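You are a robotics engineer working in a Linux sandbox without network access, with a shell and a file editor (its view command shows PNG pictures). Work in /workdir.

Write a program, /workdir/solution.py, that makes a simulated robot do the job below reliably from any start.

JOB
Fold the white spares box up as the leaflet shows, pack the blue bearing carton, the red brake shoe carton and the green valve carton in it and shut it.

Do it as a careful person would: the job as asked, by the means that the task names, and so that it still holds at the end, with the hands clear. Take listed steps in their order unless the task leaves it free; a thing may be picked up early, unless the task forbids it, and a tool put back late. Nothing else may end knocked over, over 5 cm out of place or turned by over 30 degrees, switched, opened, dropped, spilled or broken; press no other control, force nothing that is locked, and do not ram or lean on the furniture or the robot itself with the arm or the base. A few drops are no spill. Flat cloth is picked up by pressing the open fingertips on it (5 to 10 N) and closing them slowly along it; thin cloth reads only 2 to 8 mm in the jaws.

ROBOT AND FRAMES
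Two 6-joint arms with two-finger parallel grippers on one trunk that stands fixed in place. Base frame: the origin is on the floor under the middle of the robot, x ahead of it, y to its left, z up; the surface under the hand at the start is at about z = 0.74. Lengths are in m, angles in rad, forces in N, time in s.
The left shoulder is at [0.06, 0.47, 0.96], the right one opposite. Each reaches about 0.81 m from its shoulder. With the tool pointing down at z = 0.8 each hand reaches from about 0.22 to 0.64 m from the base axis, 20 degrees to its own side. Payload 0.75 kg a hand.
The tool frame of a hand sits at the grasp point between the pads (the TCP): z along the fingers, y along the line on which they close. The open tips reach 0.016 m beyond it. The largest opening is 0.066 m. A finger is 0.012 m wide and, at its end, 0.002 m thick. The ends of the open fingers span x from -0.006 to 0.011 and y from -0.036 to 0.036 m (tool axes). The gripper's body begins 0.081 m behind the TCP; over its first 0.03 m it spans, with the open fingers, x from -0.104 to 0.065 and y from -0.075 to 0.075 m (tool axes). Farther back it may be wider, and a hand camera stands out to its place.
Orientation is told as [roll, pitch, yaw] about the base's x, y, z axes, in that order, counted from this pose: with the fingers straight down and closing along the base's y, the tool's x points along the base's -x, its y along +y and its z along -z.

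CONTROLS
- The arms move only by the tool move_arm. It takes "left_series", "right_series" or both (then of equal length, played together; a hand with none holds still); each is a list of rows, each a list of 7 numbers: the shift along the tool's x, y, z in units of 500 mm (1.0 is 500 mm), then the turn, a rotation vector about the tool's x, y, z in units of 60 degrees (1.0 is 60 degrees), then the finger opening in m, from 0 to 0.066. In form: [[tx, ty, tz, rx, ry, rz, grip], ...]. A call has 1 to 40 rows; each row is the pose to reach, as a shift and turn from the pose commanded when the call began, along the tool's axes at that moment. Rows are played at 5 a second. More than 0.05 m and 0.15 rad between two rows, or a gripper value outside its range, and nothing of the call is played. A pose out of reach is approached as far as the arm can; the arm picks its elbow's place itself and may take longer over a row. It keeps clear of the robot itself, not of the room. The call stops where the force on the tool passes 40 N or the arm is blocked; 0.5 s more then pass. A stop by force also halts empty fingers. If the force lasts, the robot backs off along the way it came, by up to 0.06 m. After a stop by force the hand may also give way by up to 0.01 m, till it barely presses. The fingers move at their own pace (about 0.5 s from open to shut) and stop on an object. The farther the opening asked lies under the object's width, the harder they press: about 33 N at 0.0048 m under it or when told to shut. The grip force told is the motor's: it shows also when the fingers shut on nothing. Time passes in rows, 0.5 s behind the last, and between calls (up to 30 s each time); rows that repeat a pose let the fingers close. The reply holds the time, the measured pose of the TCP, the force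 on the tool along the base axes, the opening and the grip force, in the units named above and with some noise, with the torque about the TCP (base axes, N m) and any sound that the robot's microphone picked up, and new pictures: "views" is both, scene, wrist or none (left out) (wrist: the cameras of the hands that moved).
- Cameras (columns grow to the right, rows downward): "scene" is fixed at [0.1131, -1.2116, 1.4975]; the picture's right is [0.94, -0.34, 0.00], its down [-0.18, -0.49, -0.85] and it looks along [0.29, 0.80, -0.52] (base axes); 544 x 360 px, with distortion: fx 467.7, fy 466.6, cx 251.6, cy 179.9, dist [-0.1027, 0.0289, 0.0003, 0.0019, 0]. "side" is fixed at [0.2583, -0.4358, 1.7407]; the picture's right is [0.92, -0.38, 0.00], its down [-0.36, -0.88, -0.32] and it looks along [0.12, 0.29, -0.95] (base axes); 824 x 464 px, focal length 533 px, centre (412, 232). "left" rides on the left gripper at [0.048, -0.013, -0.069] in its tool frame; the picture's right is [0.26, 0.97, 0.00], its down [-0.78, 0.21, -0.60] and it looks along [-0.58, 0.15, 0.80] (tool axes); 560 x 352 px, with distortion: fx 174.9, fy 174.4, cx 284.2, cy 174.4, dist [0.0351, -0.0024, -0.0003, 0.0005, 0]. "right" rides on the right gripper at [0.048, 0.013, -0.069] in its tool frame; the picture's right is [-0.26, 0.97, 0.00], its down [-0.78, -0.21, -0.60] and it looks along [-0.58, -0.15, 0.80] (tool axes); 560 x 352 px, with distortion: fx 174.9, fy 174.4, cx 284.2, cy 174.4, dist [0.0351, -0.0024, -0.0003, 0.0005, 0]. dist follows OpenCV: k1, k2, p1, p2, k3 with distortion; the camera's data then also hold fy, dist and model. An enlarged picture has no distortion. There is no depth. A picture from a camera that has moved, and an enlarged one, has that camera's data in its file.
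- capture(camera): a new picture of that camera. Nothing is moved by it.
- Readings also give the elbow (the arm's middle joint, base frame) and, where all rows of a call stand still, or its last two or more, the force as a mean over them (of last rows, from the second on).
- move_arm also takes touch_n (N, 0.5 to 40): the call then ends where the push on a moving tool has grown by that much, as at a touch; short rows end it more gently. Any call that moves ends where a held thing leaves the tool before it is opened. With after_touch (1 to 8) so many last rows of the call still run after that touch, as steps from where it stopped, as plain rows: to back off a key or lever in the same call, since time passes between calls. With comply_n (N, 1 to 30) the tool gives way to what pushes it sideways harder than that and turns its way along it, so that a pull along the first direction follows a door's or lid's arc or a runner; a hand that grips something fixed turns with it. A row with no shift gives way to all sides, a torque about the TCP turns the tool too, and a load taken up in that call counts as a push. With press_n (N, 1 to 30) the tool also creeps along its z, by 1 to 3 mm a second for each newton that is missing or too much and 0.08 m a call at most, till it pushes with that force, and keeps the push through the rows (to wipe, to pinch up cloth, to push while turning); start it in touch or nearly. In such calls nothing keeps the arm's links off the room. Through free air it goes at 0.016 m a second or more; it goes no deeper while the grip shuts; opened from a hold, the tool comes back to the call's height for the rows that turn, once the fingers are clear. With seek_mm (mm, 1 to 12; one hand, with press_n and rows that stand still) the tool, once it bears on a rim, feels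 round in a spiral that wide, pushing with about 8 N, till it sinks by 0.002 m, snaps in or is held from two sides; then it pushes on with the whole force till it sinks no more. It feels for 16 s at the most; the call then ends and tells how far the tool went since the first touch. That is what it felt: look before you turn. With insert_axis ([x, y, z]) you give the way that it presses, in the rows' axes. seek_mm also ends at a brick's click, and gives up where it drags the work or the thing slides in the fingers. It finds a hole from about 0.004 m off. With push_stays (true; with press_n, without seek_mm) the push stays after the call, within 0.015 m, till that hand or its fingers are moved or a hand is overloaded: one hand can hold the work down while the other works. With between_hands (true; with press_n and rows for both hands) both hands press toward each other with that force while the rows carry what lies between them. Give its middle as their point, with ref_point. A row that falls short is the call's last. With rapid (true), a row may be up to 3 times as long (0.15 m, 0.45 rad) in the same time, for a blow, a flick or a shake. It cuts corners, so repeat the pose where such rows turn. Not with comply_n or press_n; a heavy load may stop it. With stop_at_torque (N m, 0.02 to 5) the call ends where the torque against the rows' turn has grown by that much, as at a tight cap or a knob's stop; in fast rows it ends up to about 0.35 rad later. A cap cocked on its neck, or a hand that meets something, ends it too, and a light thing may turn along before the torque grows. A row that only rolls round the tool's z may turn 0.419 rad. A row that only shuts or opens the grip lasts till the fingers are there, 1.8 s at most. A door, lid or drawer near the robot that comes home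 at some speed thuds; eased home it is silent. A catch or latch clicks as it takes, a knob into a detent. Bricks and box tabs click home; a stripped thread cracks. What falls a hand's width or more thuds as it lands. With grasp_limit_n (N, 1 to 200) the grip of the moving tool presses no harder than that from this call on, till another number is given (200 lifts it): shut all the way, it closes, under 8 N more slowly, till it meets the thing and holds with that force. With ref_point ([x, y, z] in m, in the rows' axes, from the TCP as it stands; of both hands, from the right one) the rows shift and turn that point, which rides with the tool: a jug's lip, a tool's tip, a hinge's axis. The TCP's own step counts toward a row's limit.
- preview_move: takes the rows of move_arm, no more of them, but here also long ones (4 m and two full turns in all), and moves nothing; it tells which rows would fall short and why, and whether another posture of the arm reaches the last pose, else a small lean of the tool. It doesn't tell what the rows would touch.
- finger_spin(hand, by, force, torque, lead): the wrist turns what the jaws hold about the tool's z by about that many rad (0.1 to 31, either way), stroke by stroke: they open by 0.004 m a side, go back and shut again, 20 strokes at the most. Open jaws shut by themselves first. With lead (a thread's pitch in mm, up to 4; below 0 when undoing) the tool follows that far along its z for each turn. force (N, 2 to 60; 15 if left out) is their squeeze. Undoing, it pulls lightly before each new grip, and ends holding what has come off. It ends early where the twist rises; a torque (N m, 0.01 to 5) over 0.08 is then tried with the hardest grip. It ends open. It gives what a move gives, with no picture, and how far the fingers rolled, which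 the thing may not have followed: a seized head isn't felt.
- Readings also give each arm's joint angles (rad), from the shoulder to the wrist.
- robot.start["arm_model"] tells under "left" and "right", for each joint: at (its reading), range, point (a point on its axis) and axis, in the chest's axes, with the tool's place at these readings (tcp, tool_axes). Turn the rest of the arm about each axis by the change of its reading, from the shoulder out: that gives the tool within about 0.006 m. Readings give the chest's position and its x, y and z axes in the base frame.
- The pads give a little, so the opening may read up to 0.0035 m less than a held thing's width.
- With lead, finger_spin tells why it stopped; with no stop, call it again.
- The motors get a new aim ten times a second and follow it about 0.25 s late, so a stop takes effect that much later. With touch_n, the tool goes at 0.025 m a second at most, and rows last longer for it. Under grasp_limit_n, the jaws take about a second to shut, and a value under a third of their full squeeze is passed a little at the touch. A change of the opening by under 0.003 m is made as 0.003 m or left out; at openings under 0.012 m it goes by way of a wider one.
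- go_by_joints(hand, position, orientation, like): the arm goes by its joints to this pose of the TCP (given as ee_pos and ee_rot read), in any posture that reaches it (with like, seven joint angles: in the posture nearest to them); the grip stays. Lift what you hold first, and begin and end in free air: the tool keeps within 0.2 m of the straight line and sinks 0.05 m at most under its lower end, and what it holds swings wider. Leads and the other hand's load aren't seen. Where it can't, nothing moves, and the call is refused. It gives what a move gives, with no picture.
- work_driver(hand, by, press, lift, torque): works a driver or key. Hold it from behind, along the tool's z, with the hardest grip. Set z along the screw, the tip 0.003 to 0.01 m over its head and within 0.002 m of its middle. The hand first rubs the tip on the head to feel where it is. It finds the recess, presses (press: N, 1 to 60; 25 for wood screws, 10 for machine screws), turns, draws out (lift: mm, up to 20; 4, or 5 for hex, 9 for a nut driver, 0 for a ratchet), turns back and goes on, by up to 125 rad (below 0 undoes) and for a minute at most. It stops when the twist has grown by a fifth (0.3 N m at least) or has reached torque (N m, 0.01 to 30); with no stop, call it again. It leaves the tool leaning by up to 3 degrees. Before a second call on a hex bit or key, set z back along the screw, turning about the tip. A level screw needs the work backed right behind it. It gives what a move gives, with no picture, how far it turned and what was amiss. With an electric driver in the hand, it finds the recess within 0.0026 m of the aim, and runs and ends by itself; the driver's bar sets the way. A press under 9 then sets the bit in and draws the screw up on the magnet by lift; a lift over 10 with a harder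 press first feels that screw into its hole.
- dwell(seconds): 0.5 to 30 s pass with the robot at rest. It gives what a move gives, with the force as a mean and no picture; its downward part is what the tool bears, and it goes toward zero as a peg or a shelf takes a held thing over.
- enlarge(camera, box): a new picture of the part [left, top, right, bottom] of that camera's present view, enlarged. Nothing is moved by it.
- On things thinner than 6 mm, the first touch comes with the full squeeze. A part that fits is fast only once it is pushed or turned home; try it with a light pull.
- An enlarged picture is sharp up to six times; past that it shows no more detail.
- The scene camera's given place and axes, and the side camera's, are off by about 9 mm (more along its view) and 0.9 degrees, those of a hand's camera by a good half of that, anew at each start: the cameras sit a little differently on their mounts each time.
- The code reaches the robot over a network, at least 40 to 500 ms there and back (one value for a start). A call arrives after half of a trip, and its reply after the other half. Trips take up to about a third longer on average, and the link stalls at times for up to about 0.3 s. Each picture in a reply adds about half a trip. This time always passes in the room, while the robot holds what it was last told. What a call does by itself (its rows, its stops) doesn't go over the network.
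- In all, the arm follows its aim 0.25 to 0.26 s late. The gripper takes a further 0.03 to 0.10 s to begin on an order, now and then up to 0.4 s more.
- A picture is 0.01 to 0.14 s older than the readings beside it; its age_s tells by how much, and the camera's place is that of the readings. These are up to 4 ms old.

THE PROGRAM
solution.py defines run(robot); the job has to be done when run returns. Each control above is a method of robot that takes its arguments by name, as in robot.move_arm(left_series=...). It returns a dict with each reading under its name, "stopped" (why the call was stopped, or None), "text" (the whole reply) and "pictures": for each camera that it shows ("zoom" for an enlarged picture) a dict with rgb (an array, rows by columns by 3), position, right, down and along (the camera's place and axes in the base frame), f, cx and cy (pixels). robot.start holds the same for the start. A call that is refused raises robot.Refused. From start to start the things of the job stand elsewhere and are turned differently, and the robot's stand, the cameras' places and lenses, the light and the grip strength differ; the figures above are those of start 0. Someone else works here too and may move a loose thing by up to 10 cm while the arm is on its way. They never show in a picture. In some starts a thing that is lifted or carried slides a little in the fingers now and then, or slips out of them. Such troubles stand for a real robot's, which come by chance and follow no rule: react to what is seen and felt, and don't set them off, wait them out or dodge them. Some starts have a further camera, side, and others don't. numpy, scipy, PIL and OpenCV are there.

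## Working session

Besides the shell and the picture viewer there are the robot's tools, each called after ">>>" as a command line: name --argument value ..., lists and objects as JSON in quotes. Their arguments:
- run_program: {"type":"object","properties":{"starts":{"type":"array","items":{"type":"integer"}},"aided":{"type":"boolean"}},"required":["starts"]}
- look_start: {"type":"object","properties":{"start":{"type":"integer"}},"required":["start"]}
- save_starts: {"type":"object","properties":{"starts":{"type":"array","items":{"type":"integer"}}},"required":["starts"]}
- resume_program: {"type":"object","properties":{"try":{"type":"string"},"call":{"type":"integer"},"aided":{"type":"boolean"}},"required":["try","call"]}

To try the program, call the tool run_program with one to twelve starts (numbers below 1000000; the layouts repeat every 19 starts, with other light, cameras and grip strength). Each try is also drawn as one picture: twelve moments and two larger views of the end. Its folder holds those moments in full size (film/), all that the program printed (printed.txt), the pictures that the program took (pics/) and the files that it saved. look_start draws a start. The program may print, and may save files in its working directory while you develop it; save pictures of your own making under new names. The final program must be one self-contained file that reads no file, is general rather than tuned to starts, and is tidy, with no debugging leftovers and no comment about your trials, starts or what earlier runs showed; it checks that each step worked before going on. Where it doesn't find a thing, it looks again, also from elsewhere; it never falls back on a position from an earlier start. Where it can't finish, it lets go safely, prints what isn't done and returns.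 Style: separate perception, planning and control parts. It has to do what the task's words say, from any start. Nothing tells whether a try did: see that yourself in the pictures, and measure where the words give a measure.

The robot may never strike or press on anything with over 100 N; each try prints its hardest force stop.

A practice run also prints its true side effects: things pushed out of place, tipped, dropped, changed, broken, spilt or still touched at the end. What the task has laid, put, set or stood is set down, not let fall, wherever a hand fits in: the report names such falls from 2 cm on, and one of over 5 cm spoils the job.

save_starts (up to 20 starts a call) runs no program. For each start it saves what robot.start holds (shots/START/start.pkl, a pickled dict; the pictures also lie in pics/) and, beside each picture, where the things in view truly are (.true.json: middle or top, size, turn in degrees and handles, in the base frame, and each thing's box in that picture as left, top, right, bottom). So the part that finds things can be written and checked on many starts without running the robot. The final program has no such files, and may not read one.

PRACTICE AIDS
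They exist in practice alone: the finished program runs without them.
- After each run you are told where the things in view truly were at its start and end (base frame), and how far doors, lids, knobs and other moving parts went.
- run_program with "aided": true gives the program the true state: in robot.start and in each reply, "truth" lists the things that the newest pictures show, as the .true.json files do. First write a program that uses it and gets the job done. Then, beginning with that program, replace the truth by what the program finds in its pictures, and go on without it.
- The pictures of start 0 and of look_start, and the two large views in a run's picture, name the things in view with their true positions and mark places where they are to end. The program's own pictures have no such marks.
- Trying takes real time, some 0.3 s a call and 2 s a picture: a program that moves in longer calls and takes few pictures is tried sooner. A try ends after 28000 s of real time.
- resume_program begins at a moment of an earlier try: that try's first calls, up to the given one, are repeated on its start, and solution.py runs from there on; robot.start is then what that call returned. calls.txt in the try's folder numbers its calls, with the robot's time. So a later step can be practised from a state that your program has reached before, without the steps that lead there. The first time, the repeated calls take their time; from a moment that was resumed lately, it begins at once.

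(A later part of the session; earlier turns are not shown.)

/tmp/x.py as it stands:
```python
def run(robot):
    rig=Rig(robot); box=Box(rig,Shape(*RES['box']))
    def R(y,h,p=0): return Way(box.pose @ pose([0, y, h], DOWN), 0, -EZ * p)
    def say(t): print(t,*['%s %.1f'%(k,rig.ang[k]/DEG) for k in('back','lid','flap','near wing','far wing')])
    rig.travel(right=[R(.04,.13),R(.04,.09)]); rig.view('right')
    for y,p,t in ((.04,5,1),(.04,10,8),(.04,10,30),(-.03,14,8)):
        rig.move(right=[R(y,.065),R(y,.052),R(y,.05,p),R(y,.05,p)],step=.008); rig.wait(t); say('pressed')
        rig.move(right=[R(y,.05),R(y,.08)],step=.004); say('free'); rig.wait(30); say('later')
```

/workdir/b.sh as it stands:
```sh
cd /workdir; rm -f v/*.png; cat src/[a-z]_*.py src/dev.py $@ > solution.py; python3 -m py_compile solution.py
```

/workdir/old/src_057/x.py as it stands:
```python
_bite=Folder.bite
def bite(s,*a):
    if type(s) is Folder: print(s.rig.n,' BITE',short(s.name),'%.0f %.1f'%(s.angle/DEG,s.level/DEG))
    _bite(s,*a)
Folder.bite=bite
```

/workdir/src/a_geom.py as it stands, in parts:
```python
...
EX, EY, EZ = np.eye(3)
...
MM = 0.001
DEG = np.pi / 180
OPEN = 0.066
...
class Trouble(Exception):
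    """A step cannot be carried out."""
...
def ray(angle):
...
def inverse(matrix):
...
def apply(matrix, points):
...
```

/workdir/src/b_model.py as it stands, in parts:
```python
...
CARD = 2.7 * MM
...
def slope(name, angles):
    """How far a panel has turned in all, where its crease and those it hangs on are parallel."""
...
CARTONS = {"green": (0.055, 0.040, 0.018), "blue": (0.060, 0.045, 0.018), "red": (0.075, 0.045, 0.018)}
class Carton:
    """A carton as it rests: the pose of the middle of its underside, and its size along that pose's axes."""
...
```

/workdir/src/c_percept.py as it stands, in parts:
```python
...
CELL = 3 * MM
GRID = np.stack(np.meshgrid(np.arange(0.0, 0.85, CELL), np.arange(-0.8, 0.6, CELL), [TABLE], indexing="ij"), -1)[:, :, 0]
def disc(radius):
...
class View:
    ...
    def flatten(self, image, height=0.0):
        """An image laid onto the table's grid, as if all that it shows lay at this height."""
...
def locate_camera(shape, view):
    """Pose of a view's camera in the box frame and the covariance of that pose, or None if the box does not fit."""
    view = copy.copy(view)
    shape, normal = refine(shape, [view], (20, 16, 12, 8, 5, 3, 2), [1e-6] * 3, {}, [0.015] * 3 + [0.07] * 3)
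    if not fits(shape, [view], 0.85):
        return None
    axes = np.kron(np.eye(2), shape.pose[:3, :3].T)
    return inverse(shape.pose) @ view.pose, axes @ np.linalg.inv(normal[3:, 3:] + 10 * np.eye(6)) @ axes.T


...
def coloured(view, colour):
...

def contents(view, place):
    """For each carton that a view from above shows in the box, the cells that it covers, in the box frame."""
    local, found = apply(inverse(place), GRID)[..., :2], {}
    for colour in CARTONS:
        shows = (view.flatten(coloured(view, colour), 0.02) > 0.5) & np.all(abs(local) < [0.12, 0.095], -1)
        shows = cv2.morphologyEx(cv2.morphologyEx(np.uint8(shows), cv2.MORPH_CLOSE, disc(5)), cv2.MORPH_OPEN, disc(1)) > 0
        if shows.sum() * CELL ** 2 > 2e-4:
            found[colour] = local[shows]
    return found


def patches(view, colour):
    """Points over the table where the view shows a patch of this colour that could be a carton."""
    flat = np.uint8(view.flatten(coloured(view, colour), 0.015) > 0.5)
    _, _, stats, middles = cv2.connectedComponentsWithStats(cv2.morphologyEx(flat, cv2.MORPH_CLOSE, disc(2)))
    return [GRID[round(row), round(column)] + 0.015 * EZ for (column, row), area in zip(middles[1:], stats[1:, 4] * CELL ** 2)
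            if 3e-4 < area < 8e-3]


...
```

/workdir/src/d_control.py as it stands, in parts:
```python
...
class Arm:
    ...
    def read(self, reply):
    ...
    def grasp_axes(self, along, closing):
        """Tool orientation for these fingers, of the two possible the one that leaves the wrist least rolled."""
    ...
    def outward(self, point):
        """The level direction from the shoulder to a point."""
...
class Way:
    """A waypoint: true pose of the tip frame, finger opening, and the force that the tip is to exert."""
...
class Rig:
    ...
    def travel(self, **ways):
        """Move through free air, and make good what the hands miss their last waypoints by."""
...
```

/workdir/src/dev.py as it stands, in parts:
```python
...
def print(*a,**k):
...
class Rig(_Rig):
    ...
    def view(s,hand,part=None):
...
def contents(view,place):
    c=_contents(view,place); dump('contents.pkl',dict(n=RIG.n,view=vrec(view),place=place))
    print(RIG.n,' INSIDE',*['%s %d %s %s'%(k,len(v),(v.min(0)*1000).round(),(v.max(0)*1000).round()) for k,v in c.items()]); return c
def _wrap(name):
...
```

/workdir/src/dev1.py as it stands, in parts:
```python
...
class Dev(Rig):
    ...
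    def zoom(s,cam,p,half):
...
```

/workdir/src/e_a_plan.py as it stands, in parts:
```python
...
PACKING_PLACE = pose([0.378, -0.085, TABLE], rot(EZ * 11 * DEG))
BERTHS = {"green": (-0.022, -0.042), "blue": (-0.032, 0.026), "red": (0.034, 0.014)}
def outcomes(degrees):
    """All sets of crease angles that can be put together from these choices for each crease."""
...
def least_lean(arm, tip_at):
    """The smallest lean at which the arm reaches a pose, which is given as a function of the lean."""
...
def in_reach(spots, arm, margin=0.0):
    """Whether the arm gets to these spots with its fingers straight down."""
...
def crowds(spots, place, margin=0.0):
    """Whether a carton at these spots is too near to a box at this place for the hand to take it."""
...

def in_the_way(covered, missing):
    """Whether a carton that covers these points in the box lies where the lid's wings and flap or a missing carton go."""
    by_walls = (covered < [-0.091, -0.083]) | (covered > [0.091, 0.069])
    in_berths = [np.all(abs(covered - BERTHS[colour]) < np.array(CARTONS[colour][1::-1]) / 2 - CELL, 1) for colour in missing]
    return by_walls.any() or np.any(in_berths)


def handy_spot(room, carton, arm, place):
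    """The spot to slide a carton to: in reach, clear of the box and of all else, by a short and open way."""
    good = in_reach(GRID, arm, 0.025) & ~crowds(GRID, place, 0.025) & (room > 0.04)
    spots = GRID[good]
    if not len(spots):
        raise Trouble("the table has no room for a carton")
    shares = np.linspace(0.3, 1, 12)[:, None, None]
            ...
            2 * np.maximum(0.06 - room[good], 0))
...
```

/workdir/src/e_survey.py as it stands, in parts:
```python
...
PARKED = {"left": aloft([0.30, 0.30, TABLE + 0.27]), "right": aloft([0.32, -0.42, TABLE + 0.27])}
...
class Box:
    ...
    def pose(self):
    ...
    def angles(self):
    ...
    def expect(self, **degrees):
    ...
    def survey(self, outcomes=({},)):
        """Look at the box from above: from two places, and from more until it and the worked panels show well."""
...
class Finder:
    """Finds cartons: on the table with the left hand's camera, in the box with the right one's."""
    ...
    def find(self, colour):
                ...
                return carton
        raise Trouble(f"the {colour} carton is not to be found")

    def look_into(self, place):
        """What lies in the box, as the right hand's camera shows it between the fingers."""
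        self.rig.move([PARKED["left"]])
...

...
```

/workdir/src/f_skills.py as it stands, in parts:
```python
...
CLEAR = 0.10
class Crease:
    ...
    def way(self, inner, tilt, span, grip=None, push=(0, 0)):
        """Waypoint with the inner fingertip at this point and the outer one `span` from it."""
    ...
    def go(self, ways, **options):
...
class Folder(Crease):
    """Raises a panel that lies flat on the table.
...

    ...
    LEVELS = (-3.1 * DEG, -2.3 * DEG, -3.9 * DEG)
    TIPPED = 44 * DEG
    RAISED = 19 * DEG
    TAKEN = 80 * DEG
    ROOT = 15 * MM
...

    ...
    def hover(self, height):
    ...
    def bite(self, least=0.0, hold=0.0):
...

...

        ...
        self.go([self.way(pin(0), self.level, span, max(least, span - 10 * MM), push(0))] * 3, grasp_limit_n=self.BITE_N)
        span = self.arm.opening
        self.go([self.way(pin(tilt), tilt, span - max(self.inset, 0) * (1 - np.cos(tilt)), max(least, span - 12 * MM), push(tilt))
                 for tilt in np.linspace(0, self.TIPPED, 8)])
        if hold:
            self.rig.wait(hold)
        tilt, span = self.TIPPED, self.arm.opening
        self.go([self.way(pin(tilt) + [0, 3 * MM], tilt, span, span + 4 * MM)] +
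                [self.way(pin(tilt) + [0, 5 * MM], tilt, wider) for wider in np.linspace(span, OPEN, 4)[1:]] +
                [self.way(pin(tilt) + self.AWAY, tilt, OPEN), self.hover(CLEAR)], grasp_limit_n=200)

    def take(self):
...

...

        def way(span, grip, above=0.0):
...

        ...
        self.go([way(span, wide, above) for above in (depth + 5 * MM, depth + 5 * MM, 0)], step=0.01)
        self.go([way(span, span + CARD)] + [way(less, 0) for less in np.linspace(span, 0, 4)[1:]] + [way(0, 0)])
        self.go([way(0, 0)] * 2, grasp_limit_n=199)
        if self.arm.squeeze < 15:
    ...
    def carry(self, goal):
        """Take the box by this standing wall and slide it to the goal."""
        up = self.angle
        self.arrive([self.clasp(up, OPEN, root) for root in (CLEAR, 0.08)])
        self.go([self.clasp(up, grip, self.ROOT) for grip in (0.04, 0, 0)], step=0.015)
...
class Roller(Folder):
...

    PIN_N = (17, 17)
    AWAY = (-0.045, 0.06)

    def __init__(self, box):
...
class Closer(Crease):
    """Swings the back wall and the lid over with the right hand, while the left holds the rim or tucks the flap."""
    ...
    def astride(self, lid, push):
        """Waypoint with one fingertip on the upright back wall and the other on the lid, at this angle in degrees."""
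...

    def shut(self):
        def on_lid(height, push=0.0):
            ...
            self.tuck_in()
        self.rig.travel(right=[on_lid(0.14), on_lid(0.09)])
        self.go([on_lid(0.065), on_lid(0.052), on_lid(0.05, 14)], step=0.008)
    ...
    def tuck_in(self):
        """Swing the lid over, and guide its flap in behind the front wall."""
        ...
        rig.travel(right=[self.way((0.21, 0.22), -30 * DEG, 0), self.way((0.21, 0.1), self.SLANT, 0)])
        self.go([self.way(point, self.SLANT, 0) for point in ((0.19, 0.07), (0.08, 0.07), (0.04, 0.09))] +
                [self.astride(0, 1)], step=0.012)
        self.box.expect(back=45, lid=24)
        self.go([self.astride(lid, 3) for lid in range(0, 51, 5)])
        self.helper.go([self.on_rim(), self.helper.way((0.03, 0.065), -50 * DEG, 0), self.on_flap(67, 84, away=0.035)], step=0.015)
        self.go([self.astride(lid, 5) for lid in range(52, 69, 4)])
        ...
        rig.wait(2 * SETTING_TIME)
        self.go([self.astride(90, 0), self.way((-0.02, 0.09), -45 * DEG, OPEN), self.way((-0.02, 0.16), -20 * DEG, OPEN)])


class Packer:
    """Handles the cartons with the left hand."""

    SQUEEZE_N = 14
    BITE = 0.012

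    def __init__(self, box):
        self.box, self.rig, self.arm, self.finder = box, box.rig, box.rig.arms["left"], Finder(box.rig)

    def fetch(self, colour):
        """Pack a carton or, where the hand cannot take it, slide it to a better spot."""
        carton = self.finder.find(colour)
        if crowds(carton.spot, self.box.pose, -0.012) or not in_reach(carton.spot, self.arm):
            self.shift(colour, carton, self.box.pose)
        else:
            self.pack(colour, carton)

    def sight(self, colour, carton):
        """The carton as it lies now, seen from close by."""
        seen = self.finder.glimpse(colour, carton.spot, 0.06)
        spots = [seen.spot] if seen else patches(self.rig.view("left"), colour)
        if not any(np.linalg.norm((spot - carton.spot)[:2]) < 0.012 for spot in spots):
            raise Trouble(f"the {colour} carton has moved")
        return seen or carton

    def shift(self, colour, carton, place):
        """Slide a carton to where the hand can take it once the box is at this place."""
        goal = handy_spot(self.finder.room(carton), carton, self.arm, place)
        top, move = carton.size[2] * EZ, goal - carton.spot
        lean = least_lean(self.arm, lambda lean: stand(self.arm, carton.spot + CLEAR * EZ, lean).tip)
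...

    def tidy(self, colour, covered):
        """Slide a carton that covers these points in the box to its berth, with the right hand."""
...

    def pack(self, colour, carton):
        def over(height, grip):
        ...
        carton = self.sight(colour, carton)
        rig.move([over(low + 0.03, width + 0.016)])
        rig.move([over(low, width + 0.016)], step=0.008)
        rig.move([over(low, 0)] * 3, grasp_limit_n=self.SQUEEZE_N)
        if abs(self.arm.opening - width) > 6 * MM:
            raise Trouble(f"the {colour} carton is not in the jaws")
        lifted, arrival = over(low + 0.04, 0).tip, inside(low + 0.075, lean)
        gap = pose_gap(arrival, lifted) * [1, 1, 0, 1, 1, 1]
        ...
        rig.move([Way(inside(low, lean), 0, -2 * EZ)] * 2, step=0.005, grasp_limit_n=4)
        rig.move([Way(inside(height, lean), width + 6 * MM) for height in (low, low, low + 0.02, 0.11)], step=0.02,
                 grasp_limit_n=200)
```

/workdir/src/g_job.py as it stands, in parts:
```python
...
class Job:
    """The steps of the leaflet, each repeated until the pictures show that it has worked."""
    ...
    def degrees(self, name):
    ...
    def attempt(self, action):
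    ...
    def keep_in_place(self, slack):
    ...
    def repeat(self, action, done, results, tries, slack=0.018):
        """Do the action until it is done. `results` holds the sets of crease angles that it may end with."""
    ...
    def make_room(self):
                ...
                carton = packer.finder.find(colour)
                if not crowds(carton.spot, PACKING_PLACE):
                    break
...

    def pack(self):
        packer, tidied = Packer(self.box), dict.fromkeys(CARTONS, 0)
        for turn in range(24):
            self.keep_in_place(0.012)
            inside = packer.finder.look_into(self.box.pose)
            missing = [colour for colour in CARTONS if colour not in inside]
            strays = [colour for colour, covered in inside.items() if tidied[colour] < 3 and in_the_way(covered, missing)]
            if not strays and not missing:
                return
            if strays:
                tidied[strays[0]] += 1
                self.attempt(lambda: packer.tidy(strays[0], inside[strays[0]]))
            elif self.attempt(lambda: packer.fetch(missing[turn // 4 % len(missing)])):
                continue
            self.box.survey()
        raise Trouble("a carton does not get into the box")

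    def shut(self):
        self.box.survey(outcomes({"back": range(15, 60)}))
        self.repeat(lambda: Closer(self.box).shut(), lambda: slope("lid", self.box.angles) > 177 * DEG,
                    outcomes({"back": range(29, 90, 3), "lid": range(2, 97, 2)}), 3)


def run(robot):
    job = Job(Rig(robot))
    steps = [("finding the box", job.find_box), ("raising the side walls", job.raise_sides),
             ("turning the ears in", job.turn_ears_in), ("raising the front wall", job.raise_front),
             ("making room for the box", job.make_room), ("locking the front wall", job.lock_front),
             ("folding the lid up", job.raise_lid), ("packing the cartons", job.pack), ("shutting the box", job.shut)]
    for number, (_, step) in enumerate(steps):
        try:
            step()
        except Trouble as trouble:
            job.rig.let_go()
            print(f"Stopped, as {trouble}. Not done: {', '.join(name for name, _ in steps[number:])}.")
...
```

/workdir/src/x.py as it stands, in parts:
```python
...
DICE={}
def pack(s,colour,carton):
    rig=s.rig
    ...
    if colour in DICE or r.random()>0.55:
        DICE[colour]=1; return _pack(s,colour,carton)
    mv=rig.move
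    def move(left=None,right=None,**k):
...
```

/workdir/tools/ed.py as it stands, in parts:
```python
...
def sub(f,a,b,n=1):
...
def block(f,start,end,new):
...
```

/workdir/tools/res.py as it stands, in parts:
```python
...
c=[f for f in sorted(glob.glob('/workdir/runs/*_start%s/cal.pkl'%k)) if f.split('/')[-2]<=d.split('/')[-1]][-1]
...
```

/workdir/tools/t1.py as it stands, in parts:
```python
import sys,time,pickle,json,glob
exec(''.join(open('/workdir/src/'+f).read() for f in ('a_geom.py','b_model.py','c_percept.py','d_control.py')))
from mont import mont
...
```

```bash
cd /workdir && cat > /tmp/e.py <<'E'
exec(open('/workdir/tools/ed.py').read())
block('c_percept.py','def contents(','def patches','''def contents(view, place):
    """The cartons that a view from above shows in the box and those just beside it, each as if it lay flat."""
    local, inside, beside = apply(inverse(place), GRID), {}, {}
    near = (abs(local[..., 0]) < 0.14) & (local[..., 1] > -0.13) & (local[..., 1] < 0.2)
    for colour, size in CARTONS.items():
        shows = np.uint8((view.flatten(coloured(view, colour), size[2]) > 0.5) & near)
        shows = cv2.morphologyEx(cv2.morphologyEx(shows, cv2.MORPH_CLOSE, disc(5)), cv2.MORPH_OPEN, disc(1)) > 0
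        if shows.sum() * CELL ** 2 > 2e-4:
            (x, y), (length, width), turn = cv2.minAreaRect(np.float32(GRID[shows][:, :2]))
            carton = Carton(x, y, (turn + 90 * (width > length)) * DEG, size)
            within = np.all(abs(apply(inverse(place), carton.spot))[:2] < (0.095, 0.072))
            (inside if within else beside)[colour] = carton
    return inside, beside


''')
block('e_a_plan.py','def in_the_way(','def handy_spot','''def at_berth(colour, carton, place):
    """Whether a carton lies where it belongs in a box at this place."""
    local = inverse(place) @ carton.pose
    return np.linalg.norm(local[:2, 3] - BERTHS[colour]) < 0.014 and abs(local[0, 0]) < 0.4


''')
sub('e_survey.py','''        raise Trouble(f"the {colour} carton is not to be found")
''','''        return None
''')
sub('e_survey.py','"""What lies in the box, as','"""What lies in the box and beside it, as')
block('f_skills.py','class Packer:','    def sight(','''class Packer:
    """Handles the cartons with the left hand."""

    SQUEEZE_N = 14
    BITE = 0.012

    def __init__(self, box):
        self.box, self.rig, self.arm, self.finder = box, box.rig, box.rig.arms["left"], Finder(box.rig)
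        self.set_down = set()

    def berthed(self, colour, carton):
        return colour in self.set_down and at_berth(colour, carton, self.box.pose)

    def fetch(self, colour, beside):
        """Pack a carton or, where the hand cannot take it, slide it to a better spot.

        One that does not lie squarely on the table may be among those that have been seen beside the box.
        """
        carton = self.finder.find(colour)
        if carton is None:
            if colour not in beside:
                raise Trouble(f"the {colour} carton is not to be found")
            self.pack(colour, beside[colour], fallen=True)
        elif crowds(carton.spot, self.box.pose, -0.012) or not in_reach(carton.spot, self.arm):
            self.shift(colour, carton, self.box.pose)
        else:
            self.pack(colour, carton)

''')
block('f_skills.py','    def tidy(','        rig.move([over(low + 0.03','''    def pack(self, colour, carton, fallen=False):
        """Take a carton, which may have fallen into the box or against it, and set it down at its berth."""
        def over(height, grip, slant):
            ahead = carton.pose[:3, 0] * np.sign(carton.pose[:3, 0] @ self.arm.outward(carton.spot))
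            axes = self.arm.grasp_axes(ahead * np.sin(slant) - EZ * np.cos(slant), carton.pose[:3, 1])
            return Way(pose(carton.spot + (height + CARD * fallen) * EZ, axes), grip)

        def inside(height, lean):
            axes = self.box.pose[:3, :3]
            along = axes @ [0, -np.sin(lean), -np.cos(lean)]
            return pose(apply(self.box.pose, [*BERTHS[colour], CARD + height]), self.arm.grasp_axes(along, axes[:, 0]))

        rig, width, low = self.rig, carton.size[1], carton.size[2] - self.BITE
        slant = least_lean(self.arm, lambda slant: over(CLEAR, 0, slant).tip) if fallen else 0.0
        lean = least_lean(self.arm, lambda lean: inside(CLEAR, lean))
        self.set_down.discard(colour)
        rig.move(right=[PARKED["right"]])
        rig.travel(left=[over(height, OPEN, slant) for height in (0.13, CLEAR)])
        if not fallen:
            carton = self.sight(colour, carton)
''')
sub('f_skills.py','''        rig.move([over(low + 0.03, width + 0.016)])
        rig.move([over(low, width + 0.016)], step=0.008)
        rig.move([over(low, 0)] * 3, grasp_limit_n=self.SQUEEZE_N)''','''        rig.move([over(low + 0.03, width + 0.016, slant)])
        rig.move([over(low, width + 0.016, slant)], step=0.008)
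        rig.move([over(low, 0, slant)] * 3, grasp_limit_n=self.SQUEEZE_N)''')
sub('f_skills.py','over(low + 0.04, 0).tip','over(low + 0.04, 0, slant).tip')
sub('f_skills.py','''step=0.02,
                 grasp_limit_n=200)
''','''step=0.02,
                 grasp_limit_n=200)
        self.set_down.add(colour)
''')
sub('g_job.py','if not crowds(carton.spot, PACKING_PLACE):','if carton is None or not crowds(carton.spot, PACKING_PLACE):')
block('g_job.py','    def pack(','\n\ndef run(','''    def pack(self):
        packer, stowed, retaken = Packer(self.box), set(), []
        for turn in range(24):
            self.keep_in_place(0.012)
            inside, beside = packer.finder.look_into(self.box.pose)
            stowed = (stowed | set(inside)) - set(beside)
            strays = [colour for colour in inside if not packer.berthed(colour, inside[colour]) and retaken.count(colour) < 3]
            missing = [colour for colour in CARTONS if colour not in stowed]
            if strays:
                retaken.append(strays[-1])
                stowed.remove(strays[-1])
                self.attempt(lambda: packer.pack(strays[-1], inside[strays[-1]], fallen=True))
            elif not missing:
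                return
            elif self.attempt(lambda: packer.fetch(missing[turn // 4 % len(missing)], beside)) and not beside:
                continue
            self.box.survey()
        raise Trouble("a carton does not get into the box")

    def shut(self):
        def lid_down():
            return slope("lid", self.box.angles) > 165 * DEG and self.degrees("back") > 80

        def press():
            self.repeat(lambda: Closer(self.box).tuck_in(), lid_down, results, 3)
            Closer(self.box).press_lid()

        results = outcomes({"back": range(29, 90, 3), "lid": range(2, 97, 2)})
        self.box.survey(outcomes({"back": range(15, 60)}))
        self.repeat(lambda: Closer(self.box).tuck_in(), lid_down, results, 4)
        self.attempt(Closer(self.box).press_lid)
        self.box.survey(results)
        self.repeat(press, lambda: slope("lid", self.box.angles) > 177 * DEG, results, 2)
''')
block('f_skills.py','    def shut(self):','        self.rig.travel(right=[on_lid','''    def press_lid(self):
        def on_lid(height, push=0.0):
            return self.way((-0.05, height), 0.0, 0, push=(0, -push))

''')
sub('f_skills.py','''        self.go([self.way(point, self.SLANT, 0) for point in ((0.19, 0.07), (0.08, 0.07), (0.04, 0.09))] +
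                [self.astride(0, 1)], step=0.012)
        self.box.expect(back=45, lid=24)
        self.go([self.astride(lid, 3) for lid in range(0, 51, 5)])
''','''        first = min(round(self.box.angles["lid"] / (10 * DEG)) * 10, 50)
        if first <= 10:
            ways = [self.way(point, self.SLANT, 0) for point in ((0.19, 0.07), (0.08, 0.07), (0.04, 0.09))]
        else:
            wall = np.array([CARD / 2, 0.043])
            ways = [self.way((0.1, wall[1]), self.SLANT, 0)] + [self.way(wall - span * ray(self.SLANT), self.SLANT, span, push=(-2, 0))
                                                                for span in np.linspace(0, 0.05, 6)]
        self.go(ways + [self.astride(first, 1)], step=0.012)
        self.box.expect(back=45, lid=max(first, 24))
        self.go([self.astride(lid, 3) for lid in range(first, 51, 5)])
''')
sub('f_skills.py','''self.way((-0.02, 0.09), -45 * DEG, OPEN), self.way((-0.02, 0.16), -20 * DEG, OPEN)])''',
'''self.way((-0.02, 0.09), -45 * DEG, OPEN), self.way((0.02, 0.24), -20 * DEG, OPEN)])''')
sub('f_skills.py','        up = self.angle\n','        up = min(self.angle, 87 * DEG)\n')
sub('f_skills.py','''        self.go([way(span, span + CARD)] + [way(less, 0) for less in np.linspace(span, 0, 4)[1:]] + [way(0, 0)])
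''','''        spans = np.linspace(span, 0, max(2, 1 + int(span / (4 * MM))))
        self.go([way(span, span + CARD)] + [way(less, less) for less in spans[1:]] + [way(0, 0)])
''')
sub('f_skills.py','''    TIPPED = 44 * DEG
''','''    TIPPED = 44 * DEG
    STEEPEST = 56 * DEG
''')
sub('f_skills.py','''    PIN_N = (17, 17)
''','''    PIN_N = (17, 17)
    STEEPEST = 90 * DEG
''')
sub('f_skills.py','''        span = self.arm.opening
        self.go([self.way(pin(tilt), tilt''','''        tipped, span = min(self.TIPPED, self.STEEPEST - self.angle), self.arm.opening
        self.go([self.way(pin(tilt), tilt''')
sub('f_skills.py','for tilt in np.linspace(0, self.TIPPED, 8)])','for tilt in np.linspace(0, tipped, 8)])')
sub('f_skills.py','''        tilt, span = self.TIPPED, self.arm.opening
        self.go([self.way(pin(tilt) + [0, 3 * MM], tilt, span, span + 4 * MM)] +
                [self.way(pin(tilt) + [0, 5 * MM], tilt, wider) for wider in np.linspace(span, OPEN, 4)[1:]] +
                [self.way(pin(tilt) + self.AWAY, tilt, OPEN), self.hover(CLEAR)], grasp_limit_n=200)''','''        span = self.arm.opening
        self.go([self.way(pin(tipped) + [0, 3 * MM], tipped, span, span + 4 * MM)] +
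                [self.way(pin(tipped) + [0, 5 * MM], tipped, wider) for wider in np.linspace(span, OPEN, 4)[1:]] +
                [self.way(pin(tipped) + self.AWAY, tipped, OPEN), self.hover(CLEAR)], grasp_limit_n=200)''')
sub('dev.py',"""    print(RIG.n,' INSIDE',*['%s %d %s %s'%(k,len(v),(v.min(0)*1000).round(),(v.max(0)*1000).round()) for k,v in c.items()]); return c""",
"""    f=lambda v:(lambda L:'(%.0f %.0f %.0f)'%(L[0,3]*1000,L[1,3]*1000,np.arctan2(L[1,0],L[0,0])/DEG%180-90))(inverse(place)@v.pose)
    print(RIG.n,' INSIDE',*['%s %s'%(k,f(v)) for k,v in c[0].items()],*['by-%s %s'%(k[0],f(v)) for k,v in c[1].items()]); return c""")
E
python3 /tmp/e.py; sed -i 's/def pack(s,colour,carton):/def pack(s,colour,carton,fallen=False):/; s/_pack(s,colour,carton)/_pack(s,colour,carton,fallen)/' src/x.py
grep -n INSIDE tools/sum.py; grep -n contents tools/mock.py
python3 tools/res.py runs/058_start201 99 raise_sides raise_sides
cat > /tmp/exp.py <<'E'

def exp(job):
    rig=job.rig; f=Folder(job.box,'near side',-0.03); T=44*DEG
    pin=np.array([-f.inset,CARD/2+2*MM*np.sin(T)]); span=f.arm.opening
    def state(tag): print('##',tag,rig.bs,'ns %.0f'%(rig.ang['near side']/DEG),rig.things['white spares box']['centre'])
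    f.go([f.way(pin+[0,3*MM],T,span,span+4*MM)]+[f.way(pin+[0,5*MM],T,w) for w in np.linspace(span,OPEN,4)[1:]],grasp_limit_n=200); state('opened'); rig.view('right',[140,40,420,216])
    f.go([f.way(pin+f.AWAY,T,OPEN)]); state('away'); rig.view('right',[140,40,420,216])
    def stuck(): return rig.things['white spares box']['centre'][2]>0.745
    if not stuck(): return
    f.go([f.way(pin,T,OPEN,None,(0,-8))]+[f.way(pin,t*DEG,OPEN,None,(0,-8)) for t in (30,15,0)]+[f.way(pin,0,0.04,None,(0,-8))],step=0.008); state('pried'); rig.view('right',[140,40,420,216])
    f.go([f.way(pin+f.AWAY,0,OPEN)],step=0.008); state('away2')
    if not stuck(): return
    f.go([f.way(pin,0,0.035,None,(0,-8))]*2+[f.way(np.array([0.03,CARD/2])-0.035*ray(t*DEG),t*DEG,0.035,None,(0,-10)) for t in (-10,-20,-30)],step=0.008); state('lever')
    f.go([f.way(np.array([0.03,CARD/2])-s*ray(-30*DEG),-30*DEG,s,None,(0,-10)) for s in (0.045,0.055,0.066)]); state('spread')
    f.go([f.way(pin+[0,0.06],0,OPEN)],step=0.008); state('away3')
def rs(s): exp(s); raise Trouble('end')
Job.raise_sides=rs
Rig.let_go=lambda s:None
E
sh b.sh src/res.py /tmp/exp.py
```

```text
15:        elif 'INSIDE' in l: o.append('in(%s)'%''.join(w[0] for w in l.split() if w in('green','blue','red')))
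```

>>> resume_program --try "058_start201" --call 99 --aided true

```text
start 201: the program ran to its end; ended at 153 s after 4 calls; force stops 0; side effects: none; picture: runs/059_start201/film.png
truly, at the start (base frame, m): white spares box middle [0.388, -0.193, 0.741], turned -168.0 degrees; blue bearing carton middle [0.476, 0.068, 0.749], turned -160.0 degrees; white spares box inside top [0.389, -0.195, 0.743], turned -168.0 degrees; red brake shoe carton middle [0.321, 0.146, 0.749], turned -36.0 degrees; green valve carton middle [0.495, 0.155, 0.749], turned 14.0 degrees; grey hip guide middle [0.335, 0.272, 0.781], turned -90.0 degrees; white spares box front wall middle [0.365, -0.087, 0.741], turned to -0.0 degrees (shut 90.0, open 0.0); white spares box right side middle [0.263, -0.221, 0.741], turned to 0.0 degrees (shut 90.0, open 0.0); white spares box right front ear middle [0.24, -0.116, 0.741], turned to -0.0 degrees (shut 90.0, open 0.0); white spares box wall top middle [0.359, -0.058, 0.741], turned to -0.0 degrees (shut 90.0, open 0.0); white spares box inner wall middle [0.352, -0.03, 0.741], turned to -0.0 degrees (shut 90.0, open 0.0); grey hip guide middle [0.48, 0.272, 0.781], turned -90.0 degrees; white spares box back wall middle [0.411, -0.299, 0.741], turned to -0.0 degrees (shut 90.0, open 0.0); white spares box right back ear middle [0.286, -0.326, 0.741], turned to 0.0 degrees (shut 90.0, open 0.0); white spares box left side middle [0.513, -0.166, 0.741], turned to 0.0 degrees (shut 90.0, open 0.0); white spares box left front ear middle [0.49, -0.061, 0.741], turned to -0.0 degrees (shut 90.0, open 0.0)
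truly, at the end (base frame, m): white spares box middle [0.423, -0.232, 0.741], turned -178.0 degrees; blue bearing carton middle [0.476, 0.068, 0.749], turned -160.0 degrees; white spares box inside top [0.423, -0.233, 0.743], turned -178.0 degrees; red brake shoe carton middle [0.321, 0.146, 0.749], turned -36.0 degrees; green valve carton middle [0.495, 0.155, 0.749], turned 14.0 degrees; white spares box right side middle [0.299, -0.237, 0.756], turned to 33.1 degrees (shut 90.0, open 0.0); white spares box right back ear middle [0.304, -0.344, 0.756], turned to 0.2 degrees (shut 90.0, open 0.0); white spares box back wall middle [0.428, -0.34, 0.741], turned to -0.0 degrees (shut 90.0, open 0.0); white spares box right front ear middle [0.295, -0.129, 0.756], turned to 0.2 degrees (shut 90.0, open 0.0); white spares box front wall middle [0.419, -0.123, 0.742], turned to 0.2 degrees (shut 90.0, open 0.0); white spares box right lid wing middle [0.315, -0.451, 0.742], turned to 0.1 degrees (shut 90.0, open 0.0); white spares box wall top middle [0.417, -0.093, 0.742], turned to -0.1 degrees (shut 90.0, open 0.0); white spares box lid middle [0.432, -0.443, 0.741], turned to 0.0 degrees (shut 90.0, open 0.0); white spares box inner wall middle [0.416, -0.064, 0.742], turned to 0.1 degrees (shut 90.0, open 0.0); white spares box left side middle [0.551, -0.226, 0.742], turned to 0.2 degrees (shut 90.0, open 0.0); white spares box left back ear middle [0.555, -0.334, 0.742], turned to 0.2 degrees (shut 90.0, open 0.0)
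truly, parts that move: white spares box front wall turns from 90 (shut) to 0 (open) degrees: -0 at the start, -0 to 0.5 on the way, 0.2 at the end; white spares box right side turns from 90 (shut) to 0 (open) degrees: 0 at the start, 0 to 70.1 on the way, 33.1 at the end; white spares box right front ear turns from 90 (shut) to 0 (open) degrees: -0 at the start, -0 to 0.2 on the way, 0.2 at the end; white spares box wall top turns from 90 (shut) to 0 (open) degrees: -0 at the start, -0.1 to -0 on the way, -0.1 at the end; white spares box inner wall turns from 90 (shut) to 0 (open) degrees: -0 at the start, -0 to 0.1 on the way, 0.1 at the end; white spares box back wall turns from 90 (shut) to 0 (open) degrees: -0 at the start, -0 to 0.2 on the way, -0 at the end; white spares box right back ear turns from 90 (shut) to 0 (open) degrees: 0 at the start, 0 to 0.2 on the way, 0.2 at the end; white spares box left side turns from 90 (shut) to 0 (open) degrees: 0 at the start, 0 to 0.2 on the way, 0.2 at the end
```

```bash
cd /workdir && cut -c1-150 runs/059_start201/out.txt; cat > /tmp/a.py <<'E'
from PIL import Image; import glob
F=sorted(glob.glob('/workdir/runs/059_start201/pics/*zoom.png'))
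W=Image.new('RGB',(1200,378))
for i,f in enumerate(F[:2]): W.paste(Image.open(f).resize((600,378)),(600*i,0))
W.save('/workdir/v/a.png')
E
python3 /tmp/a.py
```

```text
100 t152 r(-119 -29 30) e(-1 1 -2) g65.8/0 box 0.423 -0.232 2.5 ns 33 blue [0.476, 0.068, 0.749] -160.0 red [0.321, 0.146, 0.749] -36.0 green [0.495, 
## opened box 0.423 -0.232 2.5 ns 33 [0.423, -0.232, 0.741]
102 t152 r(-107 -30 65) e(1 0 -2) g65.8/0
## away box 0.423 -0.232 2.5 ns 33 [0.423, -0.232, 0.741]
Stopped, as end. Not done: raising the side walls, turning the ears in, raising the front wall, making room for the box, locking the front wall, foldi
```

View /workdir/v/a.png

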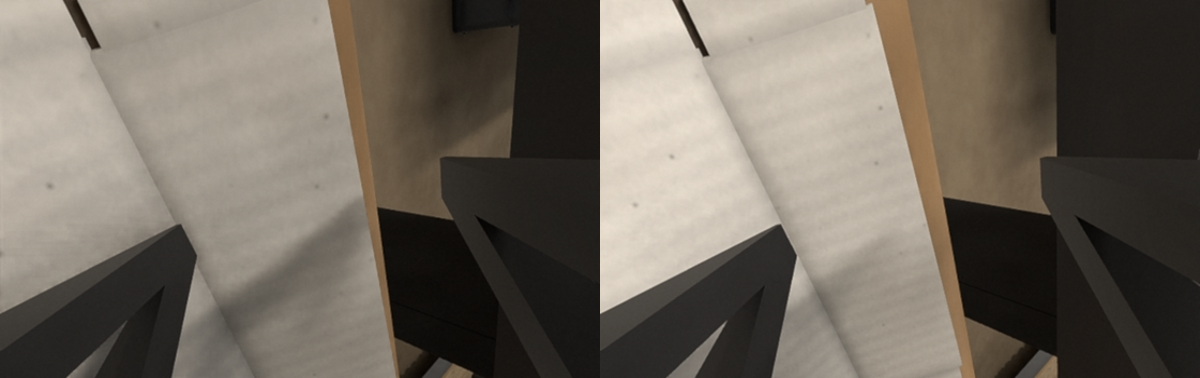

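```bash
cd /workdir && python3 tools/res.py runs/058_start201 100 raise_sides raise_sides
python3 - <<'E'
s=open('/tmp/exp.py').read().split('\n')
s=[l for l in s if "state('opened')" not in l]
s=[("    state('hover'); rig.view('right',[140,40,420,216])\n"+l.split(';')[0]+"; state('away')") if "state('away');" in l else l for l in s]
open('/tmp/exp.py','w').write('\n'.join(s))
E
sh b.sh src/res.py /tmp/exp.py
```

```text
(no output)
```

>>> resume_program --try "058_start201" --call 100 --aided true

```text
start 201: the program ran to its end; ended at 161 s after 5 calls; force stops 0; side effects: none; picture: runs/060_start201/film.png
truly, at the start (base frame, m): white spares box middle [0.388, -0.193, 0.741], turned -168.0 degrees; blue bearing carton middle [0.476, 0.068, 0.749], turned -160.0 degrees; white spares box inside top [0.389, -0.195, 0.743], turned -168.0 degrees; red brake shoe carton middle [0.321, 0.146, 0.749], turned -36.0 degrees; green valve carton middle [0.495, 0.155, 0.749], turned 14.0 degrees; grey hip guide middle [0.335, 0.272, 0.781], turned -90.0 degrees; white spares box front wall middle [0.365, -0.087, 0.741], turned to -0.0 degrees (shut 90.0, open 0.0); white spares box right side middle [0.263, -0.221, 0.741], turned to 0.0 degrees (shut 90.0, open 0.0); white spares box right front ear middle [0.24, -0.116, 0.741], turned to -0.0 degrees (shut 90.0, open 0.0); white spares box wall top middle [0.359, -0.058, 0.741], turned to -0.0 degrees (shut 90.0, open 0.0); white spares box inner wall middle [0.352, -0.03, 0.741], turned to -0.0 degrees (shut 90.0, open 0.0); grey hip guide middle [0.48, 0.272, 0.781], turned -90.0 degrees; white spares box back wall middle [0.411, -0.299, 0.741], turned to -0.0 degrees (shut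 90.0, open 0.0); white spares box right back ear middle [0.286, -0.326, 0.741], turned to 0.0 degrees (shut 90.0, open 0.0); white spares box left side middle [0.513, -0.166, 0.741], turned to 0.0 degrees (shut 90.0, open 0.0); white spares box left front ear middle [0.49, -0.061, 0.741], turned to -0.0 degrees (shut 90.0, open 0.0)
truly, at the end (base frame, m): white spares box middle [0.421, -0.231, 0.741], turned -177.0 degrees; blue bearing carton middle [0.476, 0.068, 0.749], turned -160.0 degrees; white spares box inside top [0.421, -0.233, 0.743], turned -177.0 degrees; red brake shoe carton middle [0.321, 0.146, 0.749], turned -36.0 degrees; green valve carton middle [0.495, 0.155, 0.749], turned 14.0 degrees; white spares box right side middle [0.298, -0.237, 0.756], turned to 32.9 degrees (shut 90.0, open 0.0); white spares box right back ear middle [0.303, -0.345, 0.756], turned to 0.2 degrees (shut 90.0, open 0.0); white spares box right front ear middle [0.292, -0.13, 0.756], turned to 0.1 degrees (shut 90.0, open 0.0); white spares box back wall middle [0.427, -0.339, 0.742], turned to 0.0 degrees (shut 90.0, open 0.0); white spares box right lid wing middle [0.315, -0.451, 0.742], turned to 0.9 degrees (shut 90.0, open 0.0); white spares box front wall middle [0.416, -0.123, 0.742], turned to 0.0 degrees (shut 90.0, open 0.0); white spares box wall top middle [0.414, -0.093, 0.742], turned to -0.1 degrees (shut 90.0, open 0.0); white spares box lid middle [0.432, -0.442, 0.742], turned to -0.1 degrees (shut 90.0, open 0.0); white spares box inner wall middle [0.413, -0.064, 0.742], turned to 0.1 degrees (shut 90.0, open 0.0); white spares box left side middle [0.549, -0.224, 0.742], turned to 0.1 degrees (shut 90.0, open 0.0); grey hip guide middle [0.335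, 0.272, 0.781], turned -90.0 degrees
truly, parts that move: white spares box front wall turns from 90 (shut) to 0 (open) degrees: -0 at the start, -0 to 0.4 on the way, 0 at the end; white spares box right side turns from 90 (shut) to 0 (open) degrees: 0 at the start, 0 to 70.1 on the way, 32.9 at the end; white spares box right front ear turns from 90 (shut) to 0 (open) degrees: -0 at the start, -0 to 0.2 on the way, 0.1 at the end; white spares box wall top turns from 90 (shut) to 0 (open) degrees: -0 at the start, -0.1 to -0 on the way, -0.1 at the end; white spares box inner wall turns from 90 (shut) to 0 (open) degrees: -0 at the start, -0 to 0.1 on the way, 0.1 at the end; white spares box back wall turns from 90 (shut) to 0 (open) degrees: -0 at the start, -2.7 to 0.2 on the way, 0 at the end; white spares box right back ear turns from 90 (shut) to 0 (open) degrees: 0 at the start, 0 to 0.2 on the way, 0.2 at the end; white spares box left side turns from 90 (shut) to 0 (open) degrees: 0 at the start, 0 to 0.2 on the way, 0.1 at the end
```

```bash
cd /workdir && cut -c1-130 runs/060_start201/out.txt; sed -i 's/059_/060_/' /tmp/a.py; python3 /tmp/a.py
```

```text
## hover box 0.377 -0.235 2.5 tilt 56 ns 33 [0.377, -0.235, 0.921]
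101 t0 box 0.376 -0.235 2.0 tilt 57 blue [0.476, 0.068, 0.749] -160.0 red [0.321, 0.146, 0.749] -36.0 green [0.495, 0.155, 0.749] 
102 t155 r(-108 -29 66) e(1 1 -1) g66.1/0 box 0.430 -0.232 2.2 tilt 12
## away box 0.430 -0.232 2.2 tilt 12 ns 33 [0.43, -0.232, 0.802]
103 t159 r(-117 -28 2) e(-3 1 -2) g40.9/2 box 0.421 -0.231 2.8 back 0 lid -0
## pried box 0.421 -0.231 2.8 ns 33 [0.421, -0.231, 0.741]
105 t161 r(-116 -29 43) e(2 1 -1) g65.8/0
## away2 box 0.421 -0.231 3.0 ns 33 [0.421, -0.231, 0.741]
Stopped, as end. Not done: raising the side walls, turning the ears in, raising the front wall, making room for the box, locking t
```

View /workdir/v/a.png

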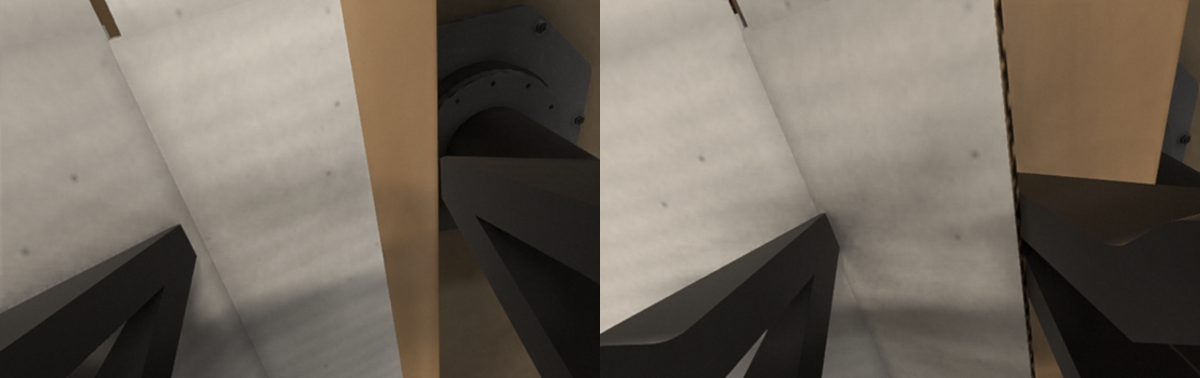

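```bash
cd /workdir && ls && wc -l src/*.py && cat b.sh s.sh o.sh && cat src/x.py
```

```text
__pycache__
b.sh
exp
o.sh
old
out.txt
pics
runs
s.sh
shots
solution.py
src
start0
tools
v
z.sh
   166 src/a_geom.py
    92 src/b_model.py
    58 src/base0.py
   400 src/c_percept.py
     3 src/cal_s0.py
   190 src/d_control.py
   108 src/dev.py
    82 src/dev0.py
    54 src/dev1.py
    56 src/e_a_plan.py
   166 src/e_survey.py
   457 src/f_skills.py
   141 src/g_job.py
     3 src/res.py
    30 src/x.py
  2006 total
cd /workdir; rm -f v/*.png; cat src/[a-z]_*.py src/dev.py $@ > solution.py; python3 -m py_compile solution.py
python3 tools/sum.py runs/$1* | sed -E 's/,(ffe|inn|fs|nfe|fbe|nbe|fw)[0-9/]+//g; s/(raise_|_front)//g; s/ m\b//g; s/The box is folded, packed and shut./OK/' | tr -d '\n' | sed -E "s/[0-9]{3}_start/\n/g; s/  */ /g"; echo
# sh o.sh run first last
awk -v a=$2 -v b=$3 '$1+0>=a && $1+0<=b' /workdir/runs/$1/out.txt | cut -c1-${4:-160}; echo

_pack=Packer.pack
DICE={}
def pack(s,colour,carton,fallen=False):
    rig=s.rig
    if 'r' not in DICE: DICE['r']=np.random.default_rng(int(abs(carton.spot[0])*1e6))
    r=DICE['r']
    if colour in DICE or r.random()>0.55:
        DICE[colour]=1; return _pack(s,colour,carton,fallen)
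    mv=rig.move
    def move(left=None,right=None,**k):
        if k.get('carrying') and len(left)==4:
            DICE[colour]=1
            a,b=left[2].tip,left[3].tip; f=r.uniform(0.4,1.0); t=nudged(a,pose_gap(b,a)*f)
            print(rig.n,' INJECT drop',colour,(apply(inverse(s.box.pose),t[:3,3])*1000).round())
            mv(left[:3]+[Way(t,0)],**k); mv([Way(t,0.055)]*2)
            raise Trouble('injected slip')
        return mv(left,right,**k)
    rig.move=move
    try: return _pack(s,colour,carton,fallen)
    finally: del rig.move
Packer.pack=pack
_tuck=Closer.tuck_in
def tuck(s):
    if 'tuck' not in DICE and DICE['r'].random()<0.5:
        print(s.rig.n,' INJECT no flap push'); f=s.on_flap
        s.on_flap=lambda lid,flap,push=0.0,away=0.0: f(lid,84,0,max(away,0.03))
    DICE['tuck']=1
    _tuck(s)
Closer.tuck_in=tuck
```

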